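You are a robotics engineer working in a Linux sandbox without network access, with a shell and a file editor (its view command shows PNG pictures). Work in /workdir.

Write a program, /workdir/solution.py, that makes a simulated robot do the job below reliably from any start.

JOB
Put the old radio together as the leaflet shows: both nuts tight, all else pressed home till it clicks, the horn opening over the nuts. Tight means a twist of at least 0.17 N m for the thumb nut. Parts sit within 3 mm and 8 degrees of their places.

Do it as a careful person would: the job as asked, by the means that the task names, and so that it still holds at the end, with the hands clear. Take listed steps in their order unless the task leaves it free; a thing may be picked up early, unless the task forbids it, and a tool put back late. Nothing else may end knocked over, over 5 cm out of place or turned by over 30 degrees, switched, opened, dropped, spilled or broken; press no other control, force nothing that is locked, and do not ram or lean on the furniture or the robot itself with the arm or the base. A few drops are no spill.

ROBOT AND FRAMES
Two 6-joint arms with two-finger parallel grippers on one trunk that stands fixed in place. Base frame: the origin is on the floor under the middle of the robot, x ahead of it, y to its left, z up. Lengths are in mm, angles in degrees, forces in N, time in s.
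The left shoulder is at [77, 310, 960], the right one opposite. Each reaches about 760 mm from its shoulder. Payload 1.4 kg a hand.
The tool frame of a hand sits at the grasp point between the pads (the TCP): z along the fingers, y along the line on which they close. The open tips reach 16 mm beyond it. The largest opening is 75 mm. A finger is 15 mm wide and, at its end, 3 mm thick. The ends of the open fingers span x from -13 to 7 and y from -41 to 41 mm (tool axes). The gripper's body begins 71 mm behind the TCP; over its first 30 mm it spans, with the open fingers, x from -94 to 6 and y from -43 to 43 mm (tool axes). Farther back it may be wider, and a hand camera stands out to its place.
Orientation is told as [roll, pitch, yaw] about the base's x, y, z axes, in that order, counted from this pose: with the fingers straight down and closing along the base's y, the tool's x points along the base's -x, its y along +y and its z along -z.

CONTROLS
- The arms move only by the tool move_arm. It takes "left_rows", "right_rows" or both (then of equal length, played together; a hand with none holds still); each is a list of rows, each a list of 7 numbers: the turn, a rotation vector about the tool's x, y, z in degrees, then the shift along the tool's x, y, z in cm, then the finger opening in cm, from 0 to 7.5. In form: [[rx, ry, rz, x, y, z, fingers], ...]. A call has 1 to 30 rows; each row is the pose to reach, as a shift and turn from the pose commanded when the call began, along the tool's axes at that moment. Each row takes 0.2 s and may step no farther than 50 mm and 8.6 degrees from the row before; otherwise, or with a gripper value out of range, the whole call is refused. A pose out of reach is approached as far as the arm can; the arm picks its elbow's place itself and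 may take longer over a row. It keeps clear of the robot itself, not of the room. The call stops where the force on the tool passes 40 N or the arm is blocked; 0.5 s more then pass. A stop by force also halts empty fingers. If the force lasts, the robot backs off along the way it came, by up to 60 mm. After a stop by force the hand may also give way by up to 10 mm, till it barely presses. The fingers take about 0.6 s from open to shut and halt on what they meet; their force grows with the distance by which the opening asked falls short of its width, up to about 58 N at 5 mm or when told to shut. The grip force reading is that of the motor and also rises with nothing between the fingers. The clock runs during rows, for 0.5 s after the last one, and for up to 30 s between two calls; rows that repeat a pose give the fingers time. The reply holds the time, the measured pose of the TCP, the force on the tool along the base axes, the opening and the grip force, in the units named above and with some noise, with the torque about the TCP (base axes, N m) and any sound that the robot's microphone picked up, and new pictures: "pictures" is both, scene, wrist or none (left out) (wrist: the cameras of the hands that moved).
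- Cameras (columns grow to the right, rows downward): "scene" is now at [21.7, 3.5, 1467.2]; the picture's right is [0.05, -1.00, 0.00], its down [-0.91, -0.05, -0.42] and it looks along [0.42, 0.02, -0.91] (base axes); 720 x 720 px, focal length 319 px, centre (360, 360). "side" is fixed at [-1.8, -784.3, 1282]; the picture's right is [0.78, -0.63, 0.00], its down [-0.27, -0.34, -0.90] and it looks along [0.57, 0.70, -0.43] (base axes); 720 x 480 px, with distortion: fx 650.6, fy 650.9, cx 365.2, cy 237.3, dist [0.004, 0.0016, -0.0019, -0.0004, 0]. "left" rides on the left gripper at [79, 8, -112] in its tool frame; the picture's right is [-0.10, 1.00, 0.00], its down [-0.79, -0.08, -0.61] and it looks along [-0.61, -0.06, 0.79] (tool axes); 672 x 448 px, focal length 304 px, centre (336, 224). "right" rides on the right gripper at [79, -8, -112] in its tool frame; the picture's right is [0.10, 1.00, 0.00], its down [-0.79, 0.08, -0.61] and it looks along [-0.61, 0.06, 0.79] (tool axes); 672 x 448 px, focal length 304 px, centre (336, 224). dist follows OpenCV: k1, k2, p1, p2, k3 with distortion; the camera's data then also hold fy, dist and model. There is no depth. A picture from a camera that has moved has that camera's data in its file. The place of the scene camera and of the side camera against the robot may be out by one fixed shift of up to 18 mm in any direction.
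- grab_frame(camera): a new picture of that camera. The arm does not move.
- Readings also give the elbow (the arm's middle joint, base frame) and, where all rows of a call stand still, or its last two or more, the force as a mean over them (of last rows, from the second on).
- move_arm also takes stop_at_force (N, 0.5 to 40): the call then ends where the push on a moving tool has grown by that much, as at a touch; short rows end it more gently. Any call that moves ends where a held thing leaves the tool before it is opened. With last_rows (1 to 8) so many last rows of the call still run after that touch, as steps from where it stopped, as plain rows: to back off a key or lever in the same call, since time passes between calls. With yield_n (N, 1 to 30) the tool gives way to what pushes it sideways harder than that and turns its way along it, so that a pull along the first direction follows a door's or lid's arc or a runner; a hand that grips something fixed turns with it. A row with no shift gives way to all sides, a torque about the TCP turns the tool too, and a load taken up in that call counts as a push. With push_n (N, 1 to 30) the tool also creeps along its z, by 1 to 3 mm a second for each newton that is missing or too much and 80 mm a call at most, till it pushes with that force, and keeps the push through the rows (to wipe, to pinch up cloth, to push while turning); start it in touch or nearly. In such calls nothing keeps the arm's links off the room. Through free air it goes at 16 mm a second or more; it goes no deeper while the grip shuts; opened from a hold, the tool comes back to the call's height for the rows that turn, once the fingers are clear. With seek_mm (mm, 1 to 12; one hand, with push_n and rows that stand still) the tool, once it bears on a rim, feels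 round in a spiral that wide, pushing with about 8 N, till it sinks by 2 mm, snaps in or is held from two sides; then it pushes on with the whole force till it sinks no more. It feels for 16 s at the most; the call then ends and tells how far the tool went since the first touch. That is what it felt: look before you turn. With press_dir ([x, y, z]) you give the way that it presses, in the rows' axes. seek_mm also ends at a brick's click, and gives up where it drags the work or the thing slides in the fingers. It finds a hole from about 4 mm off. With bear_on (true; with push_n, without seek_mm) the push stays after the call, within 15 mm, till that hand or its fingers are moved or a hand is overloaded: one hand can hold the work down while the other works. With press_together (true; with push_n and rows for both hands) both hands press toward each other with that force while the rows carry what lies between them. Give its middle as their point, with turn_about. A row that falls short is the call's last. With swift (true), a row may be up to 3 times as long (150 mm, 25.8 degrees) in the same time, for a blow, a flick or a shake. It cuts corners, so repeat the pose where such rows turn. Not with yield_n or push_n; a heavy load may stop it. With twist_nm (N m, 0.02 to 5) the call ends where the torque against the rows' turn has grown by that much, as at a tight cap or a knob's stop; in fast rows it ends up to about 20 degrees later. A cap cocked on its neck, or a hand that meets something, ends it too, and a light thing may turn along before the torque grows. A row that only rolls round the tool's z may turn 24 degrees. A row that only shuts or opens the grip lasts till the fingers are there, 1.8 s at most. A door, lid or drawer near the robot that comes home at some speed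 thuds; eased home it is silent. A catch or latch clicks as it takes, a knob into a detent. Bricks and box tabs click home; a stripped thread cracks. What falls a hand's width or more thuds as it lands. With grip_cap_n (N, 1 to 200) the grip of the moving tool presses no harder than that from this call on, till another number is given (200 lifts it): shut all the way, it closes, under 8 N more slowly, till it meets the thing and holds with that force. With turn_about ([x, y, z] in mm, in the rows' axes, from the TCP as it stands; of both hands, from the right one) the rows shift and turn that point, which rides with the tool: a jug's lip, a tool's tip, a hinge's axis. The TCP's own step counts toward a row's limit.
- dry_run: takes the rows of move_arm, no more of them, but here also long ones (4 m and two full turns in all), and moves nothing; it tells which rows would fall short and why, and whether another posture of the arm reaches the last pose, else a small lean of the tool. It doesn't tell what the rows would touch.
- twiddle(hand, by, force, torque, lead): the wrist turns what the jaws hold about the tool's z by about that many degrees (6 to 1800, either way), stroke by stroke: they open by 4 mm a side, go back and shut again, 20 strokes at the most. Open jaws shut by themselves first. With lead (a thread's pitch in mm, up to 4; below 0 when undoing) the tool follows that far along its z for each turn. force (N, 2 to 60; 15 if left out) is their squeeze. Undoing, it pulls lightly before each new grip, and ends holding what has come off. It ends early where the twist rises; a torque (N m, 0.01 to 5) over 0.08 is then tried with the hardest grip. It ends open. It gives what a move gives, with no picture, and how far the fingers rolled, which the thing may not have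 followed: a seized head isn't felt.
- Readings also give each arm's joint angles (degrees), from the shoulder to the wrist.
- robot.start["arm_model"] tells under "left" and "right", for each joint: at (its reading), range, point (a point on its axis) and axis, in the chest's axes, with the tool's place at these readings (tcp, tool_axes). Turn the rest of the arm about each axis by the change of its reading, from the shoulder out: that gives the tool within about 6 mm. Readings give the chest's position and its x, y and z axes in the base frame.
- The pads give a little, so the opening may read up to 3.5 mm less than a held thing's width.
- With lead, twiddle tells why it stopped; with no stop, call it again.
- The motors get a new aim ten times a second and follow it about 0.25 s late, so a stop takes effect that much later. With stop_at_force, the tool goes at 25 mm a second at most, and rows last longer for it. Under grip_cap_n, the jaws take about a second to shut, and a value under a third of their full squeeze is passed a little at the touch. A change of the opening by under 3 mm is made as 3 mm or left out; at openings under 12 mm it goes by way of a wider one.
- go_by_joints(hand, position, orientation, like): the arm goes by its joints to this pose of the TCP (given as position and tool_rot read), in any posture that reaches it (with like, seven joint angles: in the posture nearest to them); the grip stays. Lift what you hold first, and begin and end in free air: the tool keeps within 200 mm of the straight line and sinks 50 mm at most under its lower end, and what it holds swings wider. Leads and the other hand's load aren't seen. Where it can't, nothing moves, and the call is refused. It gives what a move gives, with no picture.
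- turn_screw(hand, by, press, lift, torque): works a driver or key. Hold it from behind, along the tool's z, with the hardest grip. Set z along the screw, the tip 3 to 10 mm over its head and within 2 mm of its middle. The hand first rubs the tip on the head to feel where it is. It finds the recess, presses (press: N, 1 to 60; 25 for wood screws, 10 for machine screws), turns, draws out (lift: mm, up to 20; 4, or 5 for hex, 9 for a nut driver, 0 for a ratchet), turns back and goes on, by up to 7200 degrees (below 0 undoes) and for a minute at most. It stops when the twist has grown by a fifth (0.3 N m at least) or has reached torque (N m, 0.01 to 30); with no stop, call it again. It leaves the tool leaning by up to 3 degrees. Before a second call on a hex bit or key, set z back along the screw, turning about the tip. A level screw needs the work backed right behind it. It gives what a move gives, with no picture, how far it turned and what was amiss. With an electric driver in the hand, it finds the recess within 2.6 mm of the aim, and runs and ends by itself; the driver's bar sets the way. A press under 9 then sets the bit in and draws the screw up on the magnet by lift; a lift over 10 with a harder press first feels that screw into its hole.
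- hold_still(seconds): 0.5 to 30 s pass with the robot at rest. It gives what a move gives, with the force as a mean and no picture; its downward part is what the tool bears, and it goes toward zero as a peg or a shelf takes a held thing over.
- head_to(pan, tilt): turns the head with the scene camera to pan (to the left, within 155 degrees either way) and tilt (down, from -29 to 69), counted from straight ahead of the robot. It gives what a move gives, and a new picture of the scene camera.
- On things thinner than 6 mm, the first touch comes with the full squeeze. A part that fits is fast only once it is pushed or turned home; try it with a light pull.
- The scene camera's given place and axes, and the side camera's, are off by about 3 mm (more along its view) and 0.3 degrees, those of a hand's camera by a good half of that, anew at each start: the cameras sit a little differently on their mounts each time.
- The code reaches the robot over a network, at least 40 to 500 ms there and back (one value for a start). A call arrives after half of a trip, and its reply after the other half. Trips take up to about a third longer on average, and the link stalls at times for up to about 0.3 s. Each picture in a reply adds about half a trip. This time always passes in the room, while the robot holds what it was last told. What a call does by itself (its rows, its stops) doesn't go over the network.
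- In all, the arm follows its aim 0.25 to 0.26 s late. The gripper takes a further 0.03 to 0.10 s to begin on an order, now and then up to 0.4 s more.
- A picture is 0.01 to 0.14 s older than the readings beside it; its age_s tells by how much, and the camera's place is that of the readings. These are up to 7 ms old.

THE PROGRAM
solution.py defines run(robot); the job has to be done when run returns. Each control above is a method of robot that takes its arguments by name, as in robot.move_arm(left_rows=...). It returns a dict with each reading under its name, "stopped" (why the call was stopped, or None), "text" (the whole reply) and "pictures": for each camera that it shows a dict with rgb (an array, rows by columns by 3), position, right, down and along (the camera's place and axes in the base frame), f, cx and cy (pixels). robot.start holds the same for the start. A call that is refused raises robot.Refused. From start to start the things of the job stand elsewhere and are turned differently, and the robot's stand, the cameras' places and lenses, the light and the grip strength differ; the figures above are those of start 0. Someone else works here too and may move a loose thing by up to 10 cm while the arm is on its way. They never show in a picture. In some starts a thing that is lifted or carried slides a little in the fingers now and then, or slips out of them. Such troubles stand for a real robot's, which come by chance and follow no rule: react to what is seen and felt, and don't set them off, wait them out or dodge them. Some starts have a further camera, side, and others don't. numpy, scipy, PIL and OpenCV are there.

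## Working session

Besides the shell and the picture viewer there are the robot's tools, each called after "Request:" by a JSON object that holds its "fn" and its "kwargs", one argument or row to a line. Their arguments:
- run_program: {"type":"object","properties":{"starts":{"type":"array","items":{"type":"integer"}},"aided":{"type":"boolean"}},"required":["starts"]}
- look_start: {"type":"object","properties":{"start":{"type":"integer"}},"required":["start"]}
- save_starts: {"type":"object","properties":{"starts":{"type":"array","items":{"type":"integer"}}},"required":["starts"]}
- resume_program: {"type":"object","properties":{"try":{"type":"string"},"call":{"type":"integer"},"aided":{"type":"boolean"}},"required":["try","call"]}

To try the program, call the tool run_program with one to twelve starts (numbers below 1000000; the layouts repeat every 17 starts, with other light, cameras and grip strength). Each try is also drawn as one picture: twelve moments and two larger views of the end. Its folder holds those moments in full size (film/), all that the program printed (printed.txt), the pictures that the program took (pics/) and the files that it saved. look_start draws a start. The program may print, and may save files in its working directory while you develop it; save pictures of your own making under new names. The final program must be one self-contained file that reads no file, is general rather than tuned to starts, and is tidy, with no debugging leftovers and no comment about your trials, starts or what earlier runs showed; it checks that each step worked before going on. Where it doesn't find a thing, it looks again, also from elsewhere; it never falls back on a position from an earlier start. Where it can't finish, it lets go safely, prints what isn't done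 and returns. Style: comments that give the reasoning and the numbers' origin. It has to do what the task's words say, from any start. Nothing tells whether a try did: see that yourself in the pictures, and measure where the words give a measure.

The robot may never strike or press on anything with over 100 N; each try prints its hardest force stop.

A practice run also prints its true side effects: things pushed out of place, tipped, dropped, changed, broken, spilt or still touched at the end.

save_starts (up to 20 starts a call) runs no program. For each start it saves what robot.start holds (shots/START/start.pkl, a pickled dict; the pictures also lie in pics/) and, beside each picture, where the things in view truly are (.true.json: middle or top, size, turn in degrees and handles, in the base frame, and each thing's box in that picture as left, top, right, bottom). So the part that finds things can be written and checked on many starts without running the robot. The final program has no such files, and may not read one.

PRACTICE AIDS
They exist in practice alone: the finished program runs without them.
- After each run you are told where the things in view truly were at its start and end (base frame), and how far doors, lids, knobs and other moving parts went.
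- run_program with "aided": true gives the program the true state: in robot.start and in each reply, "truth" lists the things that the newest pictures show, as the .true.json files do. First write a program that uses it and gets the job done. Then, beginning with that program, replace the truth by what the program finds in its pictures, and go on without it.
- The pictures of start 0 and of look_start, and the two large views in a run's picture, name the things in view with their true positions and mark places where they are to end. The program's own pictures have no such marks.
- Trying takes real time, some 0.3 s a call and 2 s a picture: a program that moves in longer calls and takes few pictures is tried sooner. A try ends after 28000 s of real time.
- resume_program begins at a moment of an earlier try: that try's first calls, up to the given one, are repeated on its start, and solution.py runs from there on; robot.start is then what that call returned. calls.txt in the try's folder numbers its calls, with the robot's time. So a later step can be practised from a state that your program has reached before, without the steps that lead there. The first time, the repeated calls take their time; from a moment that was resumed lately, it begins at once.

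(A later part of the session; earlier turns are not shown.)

```bash
cd /workdir && cat src/e_bench.py && cat dev/t60.py dev/t61.py
```

```text
# ---------------------------------------------------------------------------------------------
# What is known of the table and all on it, and how the cameras keep that up to date.
# ---------------------------------------------------------------------------------------------

class Thing:
    """T: its pose while it lies loose and is not lost. place: its pose in the cabinet.

    known:    where it was last laid down or seen from close by.
    mistakes: points at which the head camera took something else for it.
    lost:     where it fell from the fingers, till it has been set right again.
    turned:   for a nut, by how many degrees it has gone down its thread.
    """

    def __init__(self, kind):
        self.kind = kind
        self.T = self.place = self.known = self.lost = None
        self.mistakes, self.turned = [], 0

    @property
    def middle(self):
        return carry(self.T, self.kind.shape.middle)


def clash(shape, T, other, at):
    """Whether two things would share so much room that one of them must be a mistake."""
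    return max(shape.sunk(other, inv(T) @ at), other.sunk(shape, inv(at) @ T)) > 0.2


def ranked(fits):
    return sorted(fits, key=lambda fit: -fit[0])


def best_of(fits):
    return ranked(fits)[0]


def sight_lines(marks, eyes):
    shares = np.linspace(0.04, 0.85, 24)[:, None]
    return (1 - shares) * marks[..., None, :] + shares * eyes[:, None, None]


def levelled(T):
    return swing(T[:3, 2], Z, T[:3, 3]) @ T


class Bench:
    def __init__(self):
        self.things = [Thing(kind) for kind in PARTS + [HOLDER]]
        self.cabinet = self.table = self.wall = self.rim = None
        # The head camera's error, its picture from before anything fell, and what it cannot name.
        self.head_error, self.before, self.strays = pose(), None, []

    def pose_of(self, thing):
        return thing.T if thing.place is None else self.cabinet @ thing.place

    def standing(self, skip=None, sure=False):
        """The shape and pose of all that is about, or only of what was seen from close by."""
        return [(CABINET, self.cabinet)] + [
            (thing.kind.shape, self.pose_of(thing)) for thing in self.things
            if thing is not skip and self.pose_of(thing) is not None
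            and (not sure or thing.place is not None or thing.T is thing.known)]

    def neighbours(self, thing, within):
        """The loose things that lie within about so many mm of this one, the nearest first."""
        def apart(other):
            points = carry(inv(thing.T) @ other.T, other.kind.shape.sparse)
            return thing.kind.shape.quick_distance(points).min()

        others = [other for other in self.things if other is not thing and other.T is not None]
        return sorted([other for other in others if apart(other) < within], key=apart)

    def clearance(self, centres, radii, skip=None, table_grace=0):
        """The least room, up to 30 mm, that each set of balls has."""
        points = centres.reshape(-1, 3)
        radii = np.broadcast_to(radii, centres.shape[:-1]).ravel()
        x, z = points[:, 0], points[:, 2] - self.table
        # The leaflet leans back by 16 degrees; the robot's own stand ends at about x = 130.
        near = np.minimum.reduce([z + table_grace, 0.96 * (self.wall + 0.28 * z - x),
                                  np.maximum(x - 140, points[:, 2] - 1050)]) - radii
        low = np.flatnonzero(z - radii < 280)
        points, radii = points[low], radii[low]
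        # A thing may well still be where it was, though the head camera no longer makes it out.
        doubts = [(thing.kind.shape, thing.known) for thing in self.things
                  if thing is not skip and thing.known is not None and thing.known is not thing.T]
        for shape, T in self.standing(skip) + doubts:
            ends = carry(T, grid(*zip(shape.low, shape.high)))
            close = np.arange(len(low))
            for k in (1, 0, 2):
                off = np.abs(points[close, k] - ends[:, k].mean()) - np.ptp(ends[:, k]) / 2
                close = close[off < radii[close] + 30]
            if len(close):
                room = shape.quick_distance(carry(inv(T), points[close])) - radii[close]
                near[low[close]] = np.minimum(near[low[close]], room)
        return np.minimum(near.reshape(centres.shape[:-1]).min(-1), 30)

    def hidden(self, marks, eyes, skip=None):
        """For each eye and each of its marks, whether something stands in the line of sight."""
        return self.clearance(sight_lines(marks, eyes), 0, skip, table_grace=99) < 1

    def inland(self, points):
        """How far the points lie inside the table's rim."""
        return -(points[..., :2] @ self.rim[:, :2].T + self.rim[:, 2]).max(-1)

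    def bare_table(self, eye):
        """Points of the table that nothing should hide from `eye`."""
        points = grid(range(200, int(self.wall), 12), range(-700, 700, 12), [self.table])
        points = points[self.inland(points) > 15]
        rising = (eye - points) / np.maximum(eye[2] - points[:, 2:], 1)
        rays = points[:, None] + np.array([5, 30, 60])[:, None] * rising[:, None]
        return points[self.clearance(rays, 0, table_grace=99) > 10]

    def grounds(self, view):
        """Which pixels look onto the table, and which onto the panel."""
        pixels = np.stack(np.meshgrid(*map(np.arange, view.free.shape[::-1])), -1)
        below = view.on_level(pixels, self.table)
        on_panel = carry(inv(self.cabinet), view.on_level(pixels, self.cabinet[2, 3]))
        on_panel = (np.abs(on_panel[..., :2]) < (84, 174)).all(-1)
        on_panel &= view.eye[2] > self.cabinet[2, 3]
        return (self.inland(below) > 0) & (below[..., 0] < self.wall - 5) & ~on_panel, on_panel

    @staticmethod
    def mute_greys(view, on_table, on_panel):
        """Floor, leaflet and panel are grey like some of the parts: there only hues count."""
        view.evidence = view.evidence.copy()
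        grey = on_panel & (view.tone[..., 2] < -0.3) | ~on_table & ~on_panel
        for colour in (BLACK, CHROME, CREAM, BROWN, PINE):
            view.evidence[colour][grey] = np.minimum(view.evidence[colour][grey], 0)

    # ----- The head camera sees the whole table, to some 3 mm.

    def first_sight(self, picture):
        """Finds the cabinet, and from it the table. Tells whether that worked."""
        view = View(picture)
        ahead = np.array([520, 0, 800])
        view.read_colours(grid(range(330, 650, 15), range(-450, 450, 15), [740]))
        T, slide = view.match(CABINET, shift(ahead) @ turn(Z, np.arange(0, 360, 6)), 260, 8)[:2]
        T = view.slid(CABINET, T, slide, "level")
        # Only the sockets tell its front from its back, so both are tried more finely.
        turns = turn(Z, grid((0, 180), range(-4, 5, 2)).sum(1))
        T, slide = view.match(CABINET, T @ turns, 15, 2.5)[:2]
        T = view.slid(CABINET, T, slide, "level")
        T, found, _ = view.fit(CABINET, T, T, (0.3, 0.3, 2, 10, 10, 20), [2] * 4 + [1] * 5)
        TRACE("first sight", found)
        if found < 0.5:
            return False
        # The cabinet stands level, which takes the tilt out of the camera's given pose.
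        self.cabinet, self.head_error = levelled(T), levelled(T) @ inv(T)
        self.table = self.cabinet[2, 3] - PANEL_HEIGHT
        # The leaflets stand 30 to 50 mm behind the cabinet; from there on all is out of bounds.
        self.wall = self.cabinet[0, 3] + CABINET.high[0] + 30
        view.T = self.head_error @ view.T
        points = grid(range(100, 1000, 5), range(-1000, 1000, 5), [self.table])
        wood = view.at(view.evidence[WOOD], view.project(points)[0]).reshape(180, -1) > -0.5
        patches = ndimage.label(ndimage.binary_opening(wood, iterations=2))[0].ravel()
        # A row of parts may cut the wood in two, so all patches near the cabinet belong to it.
        near = patches[CABINET.distance(carry(inv(self.cabinet), points)) < 120]
        self.rim = ConvexHull(points[np.isin(patches, near[near > 0]), :2]).equations
        return True

    def survey(self, picture):
        """Finds the cabinet and all loose things anew."""
        view = View(picture)
        view.T = self.head_error @ view.T
        view.read_colours(self.bare_table(view.eye))
        T, slide = view.match(CABINET, self.cabinet @ turn(Z, np.arange(-24, 25, 3)), 130, 4)[:2]
        T = view.slid(CABINET, T, slide, "level")
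        T, found, _ = view.fit(CABINET, T, T, (0.01, 0.01, 2, 5, 5, 0.01), [2, 2, 1.5, 1, 1])
        # The arms are calibrated on the cabinet's first pose, so only a real move counts.
        moved = carry(T, CABINET.sparse) - carry(self.cabinet, CABINET.sparse)
        if found > 0.45 and np.abs(moved).max() > 3:
            self.cabinet = T
        self.find_things(view, [thing for thing in self.things if thing.place is None])
        self.strays = self.find_strays(view)

    def find_strays(self, view):
        """Points where something lies that no known thing accounts for, the largest first.

        A part may show none of its colours, as when its brass glares or mirrors the dark panel.
        """
        on_table, on_panel = self.grounds(view)
        if all(thing.lost is None for thing in self.things):
            self.before = view.rgb
            # From one pixel to the next but one, grain and shadows change by less than a quarter.
            odd = ndimage.morphological_gradient(view.tone[..., 2], 3) > 0.25
            odd &= ndimage.binary_erosion(on_table, iterations=5)
            odd &= ~view.covered(CABINET, carry(self.cabinet, CABINET.points), 8)
        else:
            # What has fallen was not there before, which tells it from the panel as well.
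            odd = np.abs(view.rgb - self.before).max(2) > 8 + 0.08 * self.before.max(2)
            odd &= on_panel | on_table & (view.evidence[WOOD] < -0.5)
        for shape, T in self.standing()[1:]:
            odd &= ~view.covered(shape, carry(T, shape.points), 5)
        blobs, count = ndimage.label(ndimage.binary_dilation(odd, iterations=4))
        blobs, points = [np.argwhere(odd & (blobs == k + 1)) for k in range(count)], []
        for pixels in sorted(blobs, key=len, reverse=True):
            if len(pixels) >= 12:
                level = self.table + PANEL_HEIGHT * np.median(on_panel[tuple(pixels.T)]).round()
                points.append(view.on_level(pixels.mean(0)[::-1], level + 8) - 8 * Z)
                TRACE("stray", len(pixels), points[-1])
        return points

    def find_things(self, view, things):
        """Looks for these things all over the table and the panel."""
        view.hide(CABINET, carry(self.cabinet, CABINET.points[CABINET.colours != PANEL]), 2)
        for thing in self.things:
            if thing not in things and self.pose_of(thing) is not None:
                view.hide(thing.kind.shape, carry(self.pose_of(thing), thing.kind.shape.points), 3)
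        on_table, on_panel = self.grounds(view)
        view.read_colours(self.bare_table(view.eye), view.wood, on_table)
        self.mute_greys(view, on_table, on_panel)
        levels = np.where(on_panel, self.cabinet[2, 3], np.where(on_table, self.table, np.nan))
        # Large things of a plain colour first: a nut would fit into the brass of any of them.
        order = [HORN, GREEN_COIL, BLUE_COIL, RED_VALVE, GOLD_VALVE, LINK, SILVER_VALVE, BROWN_KNOB,
                 CREAM_KNOB, NUT, HOLDER]
        # What still lies where it did comes before all that, so that no twin is taken for it.
        sought = [thing for thing in things if not self.stayed(view, thing)]
        for thing in things:
            if thing in sought:
                thing.T = None
            else:
                view.hide(thing.kind.shape, carry(thing.T, thing.kind.shape.points), 0)
        for thing in sorted(sought, key=lambda thing: order.index(thing.kind)):
            thing.T = self.search(view, thing, levels)
            if thing.T is not None:
                view.hide(thing.kind.shape, carry(thing.T, thing.kind.shape.points), 0)

    @staticmethod
    def stayed(view, thing):
        if thing.T is None:
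            return False
        _, slide, _, share = view.match(thing.kind.shape, [thing.T], 6)
        if share > 0.55 and np.abs(slide).max() > 2:
            thing.T = view.slid(thing.kind.shape, thing.T, slide, "level")
        return share > 0.55

    def search(self, view, thing, levels):
        """The pose of the best match for a thing, or None."""
        kind, shape = thing.kind, thing.kind.shape
        signs = np.maximum(view.evidence[kind.colour], 0) * view.free * np.isfinite(levels)
        signs = cv2.GaussianBlur(signs, (0, 0), 3)
        peaks = np.argwhere((signs == ndimage.maximum_filter(signs, 17)) & (signs > 0.1))
        peaks = peaks[np.argsort(-signs[tuple(peaks.T)])]
        mark = shape.points[shape.colours == kind.colour].mean(0)
        matches = []
        peaks = [peak for peak in peaks if np.isfinite(levels[tuple(peak)])]
        for v, u in peaks[:16 // len(kind.rests)]:
            for k, rest in enumerate(kind.rests):
                poses = kind.lying(levels[v, u] * Z, 15, [rest])
                poses = shift([view.on_level((u, v), p[2]) - p for p in carry(poses, mark)]) @ poses
                for some in np.array_split(poses, len(poses) // 7 + 1):
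                    T, slide, score, _ = view.match(shape, some, 25 + shape.radius / 4)
                    odds = 1 if k < kind.usual else 0.6
                    matches.append((score * odds, view.slid(shape, T, slide, "level"), odds))
        best, tried = (0, None), []
        for _, T, odds in ranked(matches):
            ends = carry(T, [shape.middle, shape.middle + 20 * Z])
            if (len(tried) == 7 or any(np.abs(ends - other).max() < 6 for other in tried)
                    or any(np.abs(ends[0] - point).max() < 20 for point in thing.mistakes)):
                continue
            tried.append(ends)
            T, slide, score, share = view.match(shape, self.turned(kind, T, range(-9, 10, 3)), 5)
            T = view.slid(shape, T, slide, "level")
            T, found, _ = view.fit(shape, T, shift(carry(T, shape.middle)),
                                   (0.01, 0.01, 2, 2, 2, 0.01), (1, 1, 0.8))
            score *= (0.2 + found) * odds
            if share > 0.4 and score > best[0]:
                if not any(clash(shape, T, *other) for other in self.standing()[1:]):
                    best = (score, T)
        return best[1]

    @staticmethod
    def turned(kind, T, degrees):
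        if kind.round and abs(T[2, 2]) > 0.99:
            return T[None]
        return turn(Z, np.array(degrees), carry(T, kind.shape.middle)) @ T

    # ----- The hand cameras see to some tenths of a mm.

    def look(self, arm):
        """A view of the hand's camera, without the fingers."""
        view = View(arm.picture(), arm.camera(arm.q))
        for hull in hand_hulls(arm.opening):
            view.hide_hull(carry(arm.tool(), hull), 2)
        view.read_colours(self.bare_table(view.eye), arm.wood, self.without(view, arm).free)
        arm.wood = view.wood
        TRACE("look", self, arm)
        return view

    def without(self, view, arm, shape=None, T=None):
        """The view less what the arm holds, and less all that may hide some of `shape` at T."""
        view = copy.copy(view)
        view.free = view.free.copy()
        if arm.held and arm.held.kind.shape is not shape:
            held = arm.held.kind.shape
            view.hide(held, carry(arm.part, held.points), 2)
        if shape:
            middle, points = carry(T, shape.middle), carry(T, shape.points)
            # What is lower than this hides too little of it to matter.
            lowest, depth = min(middle[2] - 4, points[:, 2].min() + 12), view.project(middle)[1]
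            if shape is CABINET:
                lowest, depth = T[2, 3] + 1, np.inf
            elif self.level(middle) > self.table:
                view.hide_sunk(shape, T, self.cabinet[2, 3] - 3, 0)
            for other, at in self.standing():
                if other is not shape or np.linalg.norm(at[:3, 3] - T[:3, 3]) > 1:
                    points = carry(at, other.points)
                    if other is CABINET:
                        # Its near wall lies behind what leans on it; only the far ones tell.
                        rays = (points - view.eye) @ at[:3, :3]
                        points = points[(rays * other.normals).sum(1) > 0]
                    view.hide(other, points[points[:, 2] > lowest], 1.5, depth)
        return view

    def only_for(self, view, arm, thing, T):
        """The view with just those pixels and colours left that tell of a thing near T."""
        shape = thing.kind.shape
        view = self.without(view, arm, shape, T)
        self.mute_greys(view, *self.grounds(view))
        # Brass that faces the camera squarely glares white.
        glare = view.tone[..., 2] > 0.25
        view.evidence[BRASS][glare] = np.maximum(view.evidence[BRASS][glare], 0)
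        for other, at in self.standing(thing, sure=True):
            # A colour tells nothing where it would show without the thing, as at its own socket.
            for colour in np.intersect1d(other.colours, shape.colours):
                behind = view.covered(other, carry(at, other.points[other.colours == colour]), 2)
                view.evidence[colour][behind] = np.minimum(view.evidence[colour][behind], 0)
        return view

    def find_cabinet(self, view, arm, degrees):
        """The cabinet's pose as a hand sees it whose camera may point so many degrees wrong.

        Gives also the share of its edges found and the fit's weight, in the camera's axes.
        """
        view, T = self.without(view, arm, CABINET, self.cabinet), self.cabinet
        for spread, reach, grain in [(degrees, 20, 5), (degrees / 4, 8, 2.5)][int(degrees < 1):]:
            turns = turn(grid(*[(-spread, 0, spread)] * 3) @ view.T[:3, :3].T, 1, view.eye)
            T, slide = view.match(CABINET, turns @ T, reach + 3 * spread, grain)[:2]
            T = view.slid(CABINET, T, slide, "swung")
        return view.fit(CABINET, T, view.T, [degrees] * 3 + [4 * degrees] * 3,
                        (4, 4, 3, 3, 2, 2, 1.5, 1.5, 1, 1, 0.8, 0.8))

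    def find_socket(self, view, arm, at):
        """The cabinet's pose as seen close by, true above all at its point `at`; or None."""
        clear = self.without(view, arm, CABINET, self.cabinet)

        def settled(T):
            T, found, _ = clear.fit(CABINET, T, T @ shift(at), (0.4, 0.4, 1, 3, 3, 2),
                                    (3, 3, 2, 2, 1.5, 1, 1, 0.8))
            return found, T

        # The arm is good to 5 mm, and a ring's inner edge is only that far from its outer one.
        fits = [settled(self.cabinet)]
        if fits[0][0] < 0.86:
            fits += [settled(T) for T in shift(grid(*[(-2.5, 2.5)] * 3)) @ self.cabinet]
        for reach in (8, 25):
            if best_of(fits)[0] < 0.6:
                turns = turn(Z, np.linspace(-reach, reach, 9) / 4, carry(self.cabinet, at))
                T, slide = clear.match(CABINET, turns @ self.cabinet, reach, 2)[:2]
                fits.append(settled(clear.slid(CABINET, T, slide, "level")))
        found, T = best_of(fits)
        TRACE("socket", clear, CABINET, T, found)
        return T if found > 0.5 else None

    def find_loose(self, view, arm, thing, thorough):
        """Finds how a thing lies that is known to some 20 mm. Tells whether it was found.

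        Unless `thorough`, the pose that it was thought to have is good enough if it fits well.
        """
        kind, shape, view = thing.kind, thing.kind.shape, self.only_for(view, arm, thing, thing.T)

        def settled(T, spread, odds=1.0):
            T, score = view.hunt(shape, T, shift(carry(T, shape.middle)), spread)
            T, found, _ = view.fit(shape, T, shift(carry(T, shape.middle)),
                                   np.minimum(spread, (1, 1, 1, 0.7, 0.7, 0.7)), (1, 1, 0.8))
            # What would be mostly hidden can be imagined anywhere.
            shown = view.at(view.free, view.project(carry(T, shape.sparse))[0]).mean()
            odds *= self.odds(thing, T) * np.interp(shown, (0.3, 0.6), (0, 1))
            TRACE("loose", view, shape, T, found, score, odds)
            return max(score, 0) * (0.3 + found) * odds, found, T

        def guesses(rests, step):
            """For each rest and each sixth of a turn the pose whose colours match best."""
            middle, matches = carry(best_of(fits)[2], shape.middle), []
            for rest in rests:
                poses = kind.lying([*middle[:2], self.level(middle)], step, [rest])
                for some in np.array_split(poses, max(len(poses) * step // 60, 1)):
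                    T, slide, score, _ = view.match(shape, some, 25)
                    T = view.slid(shape, T, slide, "level")
                    matches.append((score * self.odds(thing, T), T))
            return [T for _, T in ranked(matches)]

        # The head camera is good to 6 mm.
        fits = [settled(thing.T, (0.3, 0.3, 6, 6, 6, 0.3), 1 if thing.lost is None else 0.9)]
        if thorough or fits[0][1] < 0.75:
            for k, rest in enumerate(kind.rests):
                usual = k < kind.usual or thing.lost is not None
                for T in guesses([rest], 10)[:6 if usual and thorough else 2]:
                    fits.append(settled(T, (0.3, 0.3, 5, 4, 4, 0.3), 0.9 if usual else 0.75))
        if best_of(fits)[1] < 0.85:
            # It may lie with an end on a neighbour.
            fits += [settled(T, (8, 8, 4, 4, 4, 5), 0.8)
                     for _, _, T in ranked(fits)[:4 if thorough else 1]]
        if thorough and best_of(fits)[1] < kind.least + 0.15:
            for T in guesses(kind.leans, 20)[:12:2]:
                fits.append(settled(settled(T, (12, 12, 10, 5, 5, 6))[2], (4, 4, 4, 2, 2, 4), 0.7))
        score, found, T = best_of(fits)
        if found < kind.least or score < 12:
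            return False
        thing.T = thing.known = T
        return True

    def odds(self, thing, T):
        """How likely a pose is by the room that it would share with what is known to be there."""
        odds = 1.0
        seats = [self.cabinet @ seat for kind, seat in zip(PARTS, SEATS) if kind is thing.kind]
        if T[2, 2] > 0.97 and any(np.linalg.norm((T - seat)[:3, 3]) < 10 for seat in seats):
            return odds
        for other, at in self.standing(thing, sure=True):
            depth = -other.quick_distance(carry(inv(at) @ T, thing.kind.shape.sparse)).min()
            odds *= np.interp(depth, (4, 8), (1, 0 if other is CABINET else 0.5))
        return odds

    def confirm(self, view, arm, thing):
        """Corrects the pose of a thing that has been seen from close by. Tells whether it fits."""
        shape, view = thing.kind.shape, self.only_for(view, arm, thing, thing.T)
        frame, fits = shift(thing.middle), []
        # Two views of a hand's camera agree within 2 mm, but a lean hardly shows from above.
        tries = [(0, None, (3, 3, 2, 2, 1.5)), (0.03, (0.3, 0.3, 1.5, 2, 2, 1.5), ()),
                 (0.12, (4, 4, 3, 3, 3, 3), ())]
        if thing.kind is HORN:
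            # Its bell may fill the picture, so that colours tell nothing and a mm is 3 pixels.
            tries += [(0.06, None, (8, 8, 6, 6, 4, 4, 3, 3, 2, 2, 1.5))]
        for doubt, spread, widths in tries:
            if fits and best_of(fits)[1] > 0.8:
                break
            T = view.hunt(shape, thing.T, frame, spread)[0] if spread else thing.T
            T, found, _ = view.fit(shape, T, frame, (0.5, 0.5, 1, 1.5, 1.5, 1.5),
                                   widths + (1, 1, 0.8))
            TRACE("loose", view, shape, T, found)
            fits.append((found - doubt, found, T))
        _, found, T = best_of(fits)
        if found > thing.kind.least:
            thing.T = thing.known = T
        return found > thing.kind.least

    def level(self, point):
        """The height of what lies under a point: the panel or the table."""
        over = (np.abs(carry(inv(self.cabinet), point)[:2]) < (80, 170)).all()
        return self.table + PANEL_HEIGHT * over

    def find_held(self, view, arm):
        """Corrects the held part's pose in the hand. Gives the share of its edges found."""
        shape, tool = arm.held.kind.shape, arm.tool()
        view = self.only_for(view, arm, arm.held, arm.part)
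        pinch = tool @ shift(5 * Z)

        def settled(T, spread, widths=(), frame=pinch):
            T, found, _ = view.fit(shape, T, frame, spread, widths + (2, 1.5, 1, 1, 0.8))
            score = view.weigh(shape, T, pose()[None])[0]
            TRACE("held", view, shape, T, found, score)
            return score, found, T

        score, found, T = settled(tool @ arm.anchor, (1, 1.5, 1, 1, 0.5, 1))
        if arm.opening > 45:
            # Only a coil's ring is that wide, and it can roll between the pads.
            rolled = [settled(T @ turn(X, roll, 51 * Z), (4, 1, 1, 0.5, 0.5, 0.5), (),
                              T @ shift(51 * Z)) for roll in (-18, -12, -7, -3, 3, 7, 12, 18)]
            rolled = max(rolled, key=lambda fit: fit[1] + fit[0] / 300)
            if rolled[0] > score and rolled[1] > max(found + 0.03, 0.7):
                score, found, T = rolled
                TRACE("rolled", inv(tool @ arm.anchor) @ T)
                arm.anchor = inv(tool) @ T
        # Between flat pads it can only slide along them or swivel about the closing line.
        if found < 0.8:
            # By a few mm or degrees, as the fingers shut: the edges tell that best.
            moves = [*shift([0 * X, 5 * X, -5 * X, 5 * Z, -5 * Z]), *turn(Y, np.array([-10, 10]))]
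            nudged = [settled(pinch @ move @ inv(pinch) @ T, (1, 6, 1, 3, 0.5, 3), (4, 4, 3, 3))
                      for move in moves]
            nudged = max(nudged, key=lambda fit: fit[1] * (fit[0] > score - 1))
            if nudged[0] > score - 1 and nudged[1] > max(found + 0.1, 0.72):
                score, found, T = nudged
                TRACE("nudged", inv(tool @ arm.anchor) @ T)
                arm.anchor = inv(tool) @ T
        if found < 0.8:
            # By more, in a slip: the colours tell that best.
            slid = settled(view.hunt(shape, T, pinch, (2, 10, 2, 4, 0.7, 4))[0], [0.7] * 6)
            if slid[0] > score + 0.1 * abs(score) + 2 and slid[1] > found + 0.08:
                _, found, T = slid
                TRACE("slid", inv(tool @ arm.anchor) @ T)
                arm.anchor = inv(tool) @ T
        arm.grip = inv(tool) @ T
        return found

    def find_horn(self, views, arm):
        """The held horn's pose from views that the other hand took of it and of its socket."""
        shape, T, pinch = HORN.shape, arm.part, arm.tool()
        for view in views:
            view.hide_sunk(shape, T, self.cabinet[2, 3] + 1, 1)
            self.mute_greys(view, *self.grounds(view))
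        for spread in ((3, 4, 3, 2.5, 2.5, 2.5), [1] * 6):
            T = views[0].hunt(shape, T, pinch, spread, views[1:])[0]

        def settled(T, spread):
            shares, weight = [], 0
            for view in views * 2:
                T, found, weight = view.fit(shape, T, T, spread, (1.5, 1, 0.8), weight)
                shares.append(found)
            TRACE("horns", views, shape, T, shares[-2:])
            return shares[-2:], T

        # The whole shape gives its lean, but where the plug is the plug itself tells best.
        whole, T = settled(T, (2, 2, 2, 4, 4, 4))
        for view in views:
            view.free &= view.covered(shape, carry(T, shape.points[shape.points[:, 2] < 40]), 4)
        plug, better = settled(T, (0.01, 0.01, 0.01, 2, 2, 2))
        return better if min(plug) > 0.35 else T if np.mean(whole) > 0.5 else None
"""a valve along the wall"""
exec(open('/workdir/dev/t59.py').read().split('def one')[0])
for L,y in ((6,335),(4,330),(2,300)):
  d=[d for d in B if int(d[-2:])%17==L][0];b,P=setup(d)
  for th,seat in zip(b.things[:5],SEATS): th.T=None;th.place=seat
  for th in b.things[6:]: th.T=None
  th=b.things[5];w0=b.wall
  for room in (14,7):
    print('L',L,'room',room,'wall',round(w0))
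    for yaw in (90,-90,75,60):
        row=[]
        for gap in (0,4,8,12,16,20,25,30):
            T=shift((0,b.cabinet[1,3]+y,b.table))@turn(Z,yaw)@th.kind.rests[0]
            T=shift((w0-gap-carry(T,th.kind.shape.points)[:,0].max())*X)@T;th.T=T
            ROOM=room;Planner.weigh.__defaults__=(room,STAND_OFF)
            st=P.on_table(th,T);c=st.costs.min();g=np.unravel_index(st.costs.argmin(),st.costs.shape)[1]
            row.append('%d:%.1f(w%.0f)'%(gap,c,th.kind.widths[g]))
        print('   yaw',yaw,*row)
"""parts hard against the cabinet or the holder"""
exec(open('/workdir/dev/t59.py').read().split('def one')[0])
def one(a):
  L,n=a
  d=[d for d in B if int(d[-2:])%17==L][0];b,P=setup(d)
  for th,seat in zip(b.things[:n],SEATS): th.T=None;th.place=seat
  for th in b.things[n+1:]: th.T=None
  th=b.things[n];s='L%d %s\n'%(L,th.kind.name);global ROOM
  for room in (14,7):
    ROOM=room;Planner.weigh.__defaults__=(room,STAND_OFF);s+='  room %2d'%room
    for side,way in (('front',-X),('left',Y),('right',-Y)):
      s+=' | '+side
      for yaw in (0,180,20,90):
        row=[]
        for gap in (0.5,6):
            T=shift((*b.cabinet[:2,3],b.table))@turn(Z,yaw+(90 if side=='front' else 0))@th.kind.rests[0]
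            k=np.arange(60,300,.5);Ts=shift(np.outer(k,way))@T
            T=Ts[np.argmax(CABINET.quick_distance(carry(inv(b.cabinet)@Ts,th.kind.shape.sparse).reshape(-1,3)).reshape(len(k),-1).min(1)>gap)];th.T=T
            row.append('%.0f'%P.on_table(th,T).costs.min())
        s+=' '+'/'.join(row)
    s+='\n'
  print(s,end='',flush=True)
pmap(one,[(L,n) for L in (6,4) for n in (0,1,3,4,5,8,9)])
```

```bash
cd /workdir && cat src/g_work.py | head -420
```

```text
# ---------------------------------------------------------------------------------------------
# The work.
# ---------------------------------------------------------------------------------------------

# A part finds its hole from a good mm off, and the cameras aim about as well. So it is tried at
# the points of a honeycomb round the aim, the nearest first.
SPOTS = np.vstack([(0, 0)] + [
    radius * carry(turn(Z, first + np.array([0, 180, 60, 240, 120, 300])), X)[:, :2]
    for radius, first in ((1.7, 0), (2.9, 30), (3.4, 0))])
# It hovers this far over the rim and is sent this far past it.
HOVER, PLUNGE = 3, 8.5
# A nut bites 6.5 mm above its seat and goes down by 1 mm a turn. It needs 0.17 N m, and the
# wrist's friction may add some tenths to the reading.
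THREAD, TIGHT = 6.5, 0.45
# A part is given up after so many setbacks.
PATIENCE = 12
# A picture that shows nothing of use may leave a fit without data, which is a setback as well.
TROUBLES = (Setback, ValueError, IndexError, cv2.error)


class Worker:
    def __init__(self, robot):
        self.robot, self.bench = robot, Bench()
        self.arms = [Arm(robot, "left"), Arm(robot, "right")]
        self.planner = Planner(self.bench, self.arms)
        # The bench as the working hand last saw it, and where the other watches the horn from.
        self.near, self.posts = self.bench, []

    # ----- Getting ready

    def get_ready(self):
        for arm in self.arms:
            # The hands start high above the table and only draw farther off.
            arm.travel(np.linspace(arm.q, arm.parked, 30))
        for pan, tilt in [(0, 56), (0, 45), (15, 62), (-15, 62)]:
            picture = self.robot.head_to(pan=pan, tilt=tilt)["pictures"]["scene"]
            if self.bench.first_sight(picture):
                break
        else:
            raise Setback("the cabinet is not to be seen")
        self.bench.survey(picture)
        TRACE("survey", self.bench, picture)
        for arm in self.arms:
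            self.calibrate(arm)

    def viewpoints(self, arm, centre, nearest, farthest, aside=0, askance=0, count=3000):
        """Joint angles, well clear of everything, at which the hand's camera looks at `centre`.

        aside:   how many mm to the left or right of it they may look instead.
        askance: how many degrees to a side of the picture it may show.
        Gives also by how many degrees each line of sight slants.
        """
        yaw, tilt, lean, aside, askance, far = self.planner.random.uniform(
            (-130, -70, -35, -aside, -askance, nearest), (130, 40, 35, aside, askance, farthest),
            (count, 6)).T
        tools = turn(Z, yaw) @ turn(Y, tilt) @ turn(X, lean) @ FINGERS_DOWN
        # Off the picture's middle, by 18 degrees or to one side, the fingers do not hide it.
        sight = carry(tools @ turn(Y, -20 - 0.6 * np.abs(askance)) @ turn(X, askance), Z)
        tools[:, :3, 3] = (centre + np.outer(aside, Y) - sight * far[:, None]
                           - carry(tools, arm.mount[:3, 3]))
        q, slant = arm.joints(tools), angle(sight, -Z)
        some = (arm.slack(q) > 8) & (slant < 60 + np.abs(askance) / 3)
        centres, radii = arm.balls(q[some], 75)
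        some[some] = self.bench.clearance(centres, radii + 20) > 20
        return q[some], slant[some]

    def calibrate(self, arm):
        """Finds the joints' offsets and the camera's seat from views of the cabinet."""
        bench, sightings = self.bench, []
        views = self.viewpoints(arm, bench.cabinet[:3, 3], 220, 340, 80)[0]
        # The task's figures: joints up to 6 degrees off, the head camera up to 18 mm, a hand's
        # camera about 2 mm and 0.2 degrees. Play and sag blur each view by 0.15 degrees, 0.7 mm.
        spread, start = np.repeat([3.0, 12, 2, 0.2], (6, 3, 3, 3)), arm.errors.copy()
        blur = np.diag(np.repeat([0.15, 0.7], 3) ** 2)

        def miss(errors, q, camera):
            off = inv(arm.camera(q, errors)) @ camera
            return np.concatenate([turn_of(off), off[..., :3, 3]], -1)

        def misses(errors):
            return np.concatenate([(errors - start) / spread] + [
                root @ miss(errors, q, camera) for q, camera, root in sightings])

        unsure = np.diag(spread ** 2)
        for _ in range(min(16, len(views))):
            slopes = np.stack([miss(arm.errors + 0.1 * step, views, arm.camera(views)) / 0.1
                               for step in np.eye(15)], -1)
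            doubts = slopes @ unsure @ np.swapaxes(slopes, 1, 2)
            # The view that tells the most is next, if it is not far to go.
            k = np.argmax(np.linalg.slogdet(doubts + blur)[1] - np.abs(views - arm.q).max(1) / 60)
            goal, views = views[k], np.delete(views, k, 0)
            degrees = np.clip(2 * np.sqrt(np.diag(doubts[k])[:3].max()), 0.6, 4.5)
            try:
                self.go(arm, goal, spare=5 * degrees)
            except Setback:
                continue
            view = bench.look(arm)
            T, found, weight = bench.find_cabinet(view, arm, degrees)
            TRACE("calibration", view, CABINET, T, found, degrees)
            if found > 0.62:
                root = np.linalg.inv(np.linalg.cholesky(np.linalg.inv(weight) + blur))
                sightings.append((arm.q, bench.cabinet @ inv(T) @ view.T, root))
                solution = least_squares(misses, arm.errors, loss="soft_l1", f_scale=2)
                arm.errors, unsure = solution.x, np.linalg.inv(solution.jac.T @ solution.jac)
                TRACE("errors", arm, solution.fun[15:])
            if len(sightings) == 7:
                return
        if len(sightings) < 4:
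            raise Setback(f"the {arm.name} hand's camera does not find the cabinet")

    # ----- Moving

    def go(self, arm, goal, spare=0):
        """Takes the arm through free air to these joint angles, with the other out of the way."""
        if not self.planner.other(arm).held:
            self.park(self.planner.other(arm))
        if arm.slack(goal) < -3:
            raise Setback("it is out of reach")
        if not arm.travel(self.planner.route(arm, goal, spare), 0.6 if arm.held else 1):
            arm.mind_load()
            raise Setback("the arm was stopped on its way")

    def park(self, arm):
        if not arm.away and not arm.travel(self.planner.route(arm, arm.parked)):
            raise Setback("the arm was stopped on its way back")

    @staticmethod
    def edge_along(arm, way):
        """Shifts the hand by `way`, or by as much of it as is within reach."""
        path = arm.joints(line(arm.tool(), shift(way) @ arm.tool(), 4))
        some = np.logical_and.accumulate(arm.slack(path) > min(-3, arm.slack(arm.q) - 1))
        if some.any():
            arm.travel(path[some], 0.4)

    # ----- Finding

    def survey(self, afresh=False):
        for arm in self.arms:
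            self.park(arm)
        for thing in self.bench.things * afresh:
            thing.T = thing.known = None
        picture = self.robot.grab_frame(camera="scene")["pictures"]["scene"]
        self.bench.survey(picture)
        TRACE("survey", self.bench, picture)

    def look_at(self, point, far, slant=0, thing=None):
        """A view of a point from about so far off and so aslant, by the hand better placed."""
        best, marks = (np.inf, None, None), point + grid((-8, 8), (-8, 8), [3])
        for arm in self.arms:
            views, slants = self.viewpoints(arm, point, far - 20, far + 30)
            costs = (np.abs(slants - slant) / 12 + np.abs(views - arm.q).max(1) / 50
                     - arm.side * point[1] / 200)
            if thing and len(views):
                costs += 4 * self.bench.hidden(marks, arm.camera(views)[:, :3, 3], thing).mean(1)
            if len(views) and costs.min() < best[0]:
                best = (costs.min(), arm, views[costs.argmin()])
        _, arm, goal = best
        if arm is None:
            raise Setback("no hand's camera gets a view of it")
        self.go(arm, goal)
        return arm, self.bench.look(arm)

    def inspect(self, thing):
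        """Takes a close look at a thing and its neighbours. Tells whether it is really there."""
        shape, neighbours = thing.kind.shape, self.bench.neighbours(thing, 45)
        # From straight above brass glares, a tall thing hides its foot and a fallen one does not
        # show which side is up.
        steep = shape.high[2] * thing.T[2, 2] < 70 and thing.lost is None
        for slant in (22, 45) if steep else (45, 22):
            try:
                arm, view = self.look_at(thing.middle, 195 + 1.2 * shape.radius, slant, thing)
            except Setback:
                continue
            for other in neighbours:
                self.bench.find_loose(view, arm, other, False)
            if self.bench.find_loose(view, arm, thing, True):
                for other in neighbours:
                    unsure = other.T is not other.known
                    if unsure and clash(shape, thing.T, other.kind.shape, other.T):
                        other.T = None
                return True
        return False

    def suspects(self, thing, just_laid):
        """Poses in which a thing may lie, the likeliest first. For more, it looks about."""
        bench, rest = self.bench, thing.kind.rests[0]
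        if just_laid:
            yield thing.T
        for _ in range(3):
            self.survey()
            poses = [T for T in (thing.T, thing.known) if T is not None]
            poses += [shift(point) @ rest for point in bench.strays]
            if thing.lost is not None:
                poses.sort(key=lambda T: np.linalg.norm(T[:3, 3] - thing.lost))
            yield from poses[:4]
        # The head camera may have taken it for another thing of about its size.
        for other in bench.things:
            alike = 0.6 < other.kind.shape.radius / thing.kind.shape.radius < 1.6
            unsure = other.T is not None and other.T is not other.known
            if alike and unsure and other.kind is not thing.kind and not self.inspect(other):
                (x, y, _), other.T = other.middle, None
                yield shift((x, y, bench.table)) @ rest
        # The hands' cameras see behind what the head's cannot.
        points = bench.cabinet[:2, 3] + grid((40, -160), (0, 300, -300))
        for x, y in points if thing.lost is None else [thing.lost[:2], *points]:
            try:
                view = self.look_at(np.array([x, y, bench.table]), 330)[1]
            except Setback:
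                continue
            thing.T = None
            bench.find_things(view, [thing])
            if thing.T is not None:
                yield thing.T

    def locate(self, thing, just_laid):
        """Makes sure where a thing lies now: someone may have moved it, or it may have fallen."""
        thing.mistakes = []
        for T in self.suspects(thing, just_laid):
            middle = carry(T, thing.kind.shape.middle)
            if all(np.linalg.norm(middle - point) > 15 for point in thing.mistakes):
                thing.T = T
                if self.inspect(thing):
                    return
                thing.mistakes.append(thing.middle)
                thing.T, thing.known = None, None if thing.known is T else thing.known
        raise Setback("it is not to be found")

    # ----- Taking and laying down

    def reach_round(self, arm, thing, aim):
        """Brings the open fingers round a thing, along their own line, to the pose `aim`."""
        goal = aim
        # The joints' play swallows small corrections, so a poor arrival is made again from 12 mm
        # back, and each time a larger miss and a firmer touch are put up with.
        for back, mm, newtons in ((0.6 * STAND_OFF, 1.5, 8), (12, 2.5, 12), (12, 3.5, 18)):
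            if not arm.straight(goal @ shift(-back * Z), goal, free=False):
                break
            # In free air the force reads 3 N at the most, and the wrist ends up within 0.8 degrees.
            above = (arm.tool() - aim)[2, 3]
            low = above < 7 and self.bench.clearance(*arm.balls(arm.q, arm.opening), thing) < 10
            grounded = low and arm.force[2] > 4
            if grounded:
                # The fingertips are on the table, which thus lies higher than it seemed.
                goal = shift((above + 0.5) * Z) @ aim
            off = inv(arm.tool()) @ goal
            TRACE("at grip", thing, off, above, arm.force)
            clear = np.linalg.norm(turn_of(off)) < 1.3 and arm.force[2] < newtons
            if clear and np.linalg.norm(off[:3, 3] * (1, 0.5, 1)) < mm:
                return
            if not grounded:
                if not clear:
                    break
                arm.allow_for_sag()
        raise Setback("the fingers met something")

    def grasp(self, move):
        bench, arm, thing, kind = self.bench, move.arm, move.thing, move.thing.kind
        width, grip, place = kind.widths[move.grip], kind.grips[move.grip], thing.place
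        thing.T, thing.known, thing.place, arm.gap = move.start, move.start, None, width + ROOM
        self.go(arm, arm.joints(move.start @ grip @ shift(-STAND_OFF * Z)))
        view = bench.look(arm)
        cabinet = None if place is None else bench.find_socket(view, arm, place[:3, 3])
        if cabinet is not None:
            thing.T = cabinet @ inv(bench.cabinet) @ move.start
        elif not bench.confirm(view, arm, thing):
            raise Mishap("it is not where it was")
        aim = thing.T @ grip
        TRACE("take", thing, inv(move.start @ grip) @ aim)
        self.reach_round(arm, thing, aim)
        off = inv(arm.tool()) @ aim
        arm.fingers(0)
        TRACE("gripped", arm, thing, width)
        if not -5 < arm.opening - width < 4.5:
            arm.fingers(width + ROOM)
            raise Setback("the fingers did not close on it as they should")
        # The pads bring it to their middle and square to them; the rest of the miss remains.
        arm.anchor = arm.grip = shift(off[:3, 3] * (1, 0, 1)) @ turn(Y, turn_of(off)[1]) @ inv(grip)
        arm.held, arm.taken = thing, (thing.T, arm.tool())
        thing.T = thing.known = None

    def lift(self, arm):
        self.edge_along(arm, LIFT * Z)
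        self.check_hold(arm)

    def check_hold(self, arm):
        """Looks how the part sits in the hand. Gives the view."""
        arm.mind_load()
        view = self.bench.look(arm)
        self.bench.find_held(view, arm)
        return view

    def lay_down(self, arm, end, planned):
        """Lays the held part at `end`. `planned` is the tool's pose for that if it has not slid."""
        bench, thing = self.bench, arm.held
        self.go(arm, arm.joints(shift(LIFT * Z) @ planned))
        self.check_hold(arm)
        level, tool = bench.level(carry(end, thing.kind.shape.middle)), end @ inv(arm.grip)
        q = arm.joints(tool)
        if arm.slack(q) < -2 or bench.clearance(*arm.balls(q, arm.opening + ROOM)) < -2:
            # It has slid too far for that, and is let go of where it first touches.
            lowest = carry(planned @ arm.grip, thing.kind.shape.points)[:, 2].min()
            tool = shift(max(level - lowest, -2) * Z) @ planned
        # The table's height is known to 1.5 mm. The joints' friction may once pass for a touch.
        for _ in range(2):
            if arm.straight(shift(-1.5 * Z) @ tool, speed=0.25, free=False, stop_at_force=14):
                break
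        TRACE("laid", arm, arm.part @ inv(end), arm.command - arm.q)
        self.let_go(arm, ROOM)
        thing.T = thing.known = end
        usual = thing.kind.rests[:thing.kind.usual]
        right = any(angle(end[2, :3], rest[2, :3]) < 5 for rest in usual)
        thing.lost = None if right else end[:3, 3]
        self.edge_along(arm, -STAND_OFF * arm.tool()[:3, 2])

    @staticmethod
    def let_go(arm, room):
        arm.fingers(arm.opening + 2 + room)
        arm.held = None

    def recover(self):
        """After a setback: lays down what is held, and draws the hands off."""
        for arm in self.arms:
            if arm.loaded:
                self.lift(arm)
                self.lay_down(arm, *(self.planner.resting_place(arm) or arm.taken))
                continue
            if arm.held:
                arm.held.lost = arm.part[:3, 3]
            if arm.gap == 0:
                self.let_go(arm, RELEASE)
            if self.bench.clearance(*arm.balls(arm.q, arm.opening)) < 15:
                self.edge_along(arm, -STAND_OFF * arm.tool()[:3, 2])

    # ----- Fitting

    @staticmethod
    def dip(arm, seat, rim, spot, depth):
        """Brings the held part over its seat, `spot` beside it, and lowers it past the rim."""
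        part, wrist = arm.part, arm.links(arm.q)[1]
        ahead = unit((seat[:3, 3] - wrist[:3, 3]) * (1, 1, 0))
        # A part that misses is swept ahead as the wrist folds, so it starts a little short.
        beside = (spot[0] - 0.5) * ahead + spot[1] * np.cross(Z, ahead)
        over = shift(beside + (rim + HOVER) * Z) @ seat
        # The swing joint has 2 mm of backlash, so it always comes in from the same side.
        aside = shift(3 * unit(np.cross(Z, seat[:3, 3] - arm.base))) @ over
        raised = shift(max(over[2, 3] - part[2, 3], 0) * Z) @ part
        poses = [line(part, raised, 3), line(raised, aside, 3, 2), [aside],
                 line(aside, over, 1.5), [over]]
        if depth:
            poses += [line(over, shift(-(HOVER + depth) * Z) @ over, 2)]
        path = arm.reaching(np.concatenate(poses) @ inv(arm.grip))
        if not arm.follow(np.vstack([path, path[-1]]), free=not depth):
            arm.mind_load()
            raise Setback("the hand was stopped over the seat")

    def watch_posts(self, arm, at):
        """Two poses of the other arm from which its camera sees the held horn's plug and `at`."""
        bench, other = self.bench, self.planner.other(arm)
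        views = self.viewpoints(other, at + 15 * Z, 200, 360, askance=40, count=40000)[0]
        views = views[self.planner.apart(other, *other.balls(views, 75)) > 40][:400]
        if len(views) < 2:
            raise Setback("the other hand gets no view of its place")
        other.fingers(75)
        cameras, view = other.camera(views), bench.look(other)
        eyes, free = cameras[:, :3, 3], cv2.erode(view.free, np.ones((21, 21)))

        def shown(points):
            """Which of these points would lie in each picture, and not behind its own fingers."""
            pixels = view.project(carry(view.T @ inv(cameras), points))[0]
            return view.at(free, pixels.reshape(-1, 2)).reshape(len(views), -1) > 0

        # Lines of sight to the near half of the socket's rim and to the plug above it.
        toward = unit((eyes - at) * (1, 1, 0))
        marks = np.stack([at + 27 * carry(turn(Z, degrees), toward) + height * Z
                          for degrees in (-80, 0, 80) for height in (4, 25, 45)], 1)
        clear = shown(marks) & ~bench.hidden(marks, eyes)
        clear &= self.planner.apart(other, sight_lines(marks, eyes), 0) > 1
        # The neck and the bell's rim tell how it leans.
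        whole = sum(shown(carry(arm.part, points)).mean(1)
                    for points in (HORN.shape.hoops[::3, :3], HORN.shape.creases[::9, :3]))
        costs = (6 * (~clear).mean(1) + 1.5 * (2 - whole) + np.linalg.norm(eyes - at, axis=1) / 150
                 + np.abs(angle(eyes - at, Z) - 55) / 25)
        # Depth comes from the angle between the two.
        pairs = (costs[:, None] + costs + np.abs(views[:, None] - views).max(2) / 100
                 + 60 / (1 + np.minimum(angle(eyes[:, None] - at, eyes - at), 60)))
        pair = list(np.unravel_index(pairs.argmin(), pairs.shape))
        TRACE("posts", len(views), pairs.min(), (eyes - at)[pair].tolist(), clear[pair].mean(1), whole[pair])
        return list(views[pair])

    def find_place(self, view, arm, place):
        """The cabinet's pose as this hand sees it at a part's place. It may have been nudged."""
        self.near = copy.copy(self.bench)
        self.near.cabinet = self.bench.find_socket(view, arm, place[:3, 3])
        if self.near.cabinet is None:
            raise Setback("its place is not to be seen")
        return self.near.cabinet

    def sight(self, arm, place, touching=False):
        """The poses of the held part's seat and of that part, as a camera sees them together."""
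        bench, other = self.bench, self.planner.other(arm)
        arm.mind_load()
        if arm.held.kind is not HORN:
            view = bench.look(arm) if touching else self.check_hold(arm)
            return self.find_place(view, arm, place) @ place, arm.part
        # The horn's bell hides plug and socket from the hand that holds it.
        socket, views = carry(bench.cabinet, (*place[:2, 3], 0)), []
        self.posts, other.gap = self.posts[::-1] or self.watch_posts(arm, socket), 75
        for post in self.posts:
            if np.abs(other.q - post).max() > 2:
                self.go(other, post)
            view = bench.look(other)
            view.hide_balls(*arm.balls(arm.q, arm.opening))
            cabinet = self.find_place(bench.without(view, arm), other, place)
            view = bench.without(view, other, HORN.shape, shift(socket + 5 * Z - HORN.shape.middle))
            view.T = bench.cabinet @ inv(cabinet) @ view.T
            views.append(view)
        part = bench.find_horn(views, arm)
        if part is None:
```

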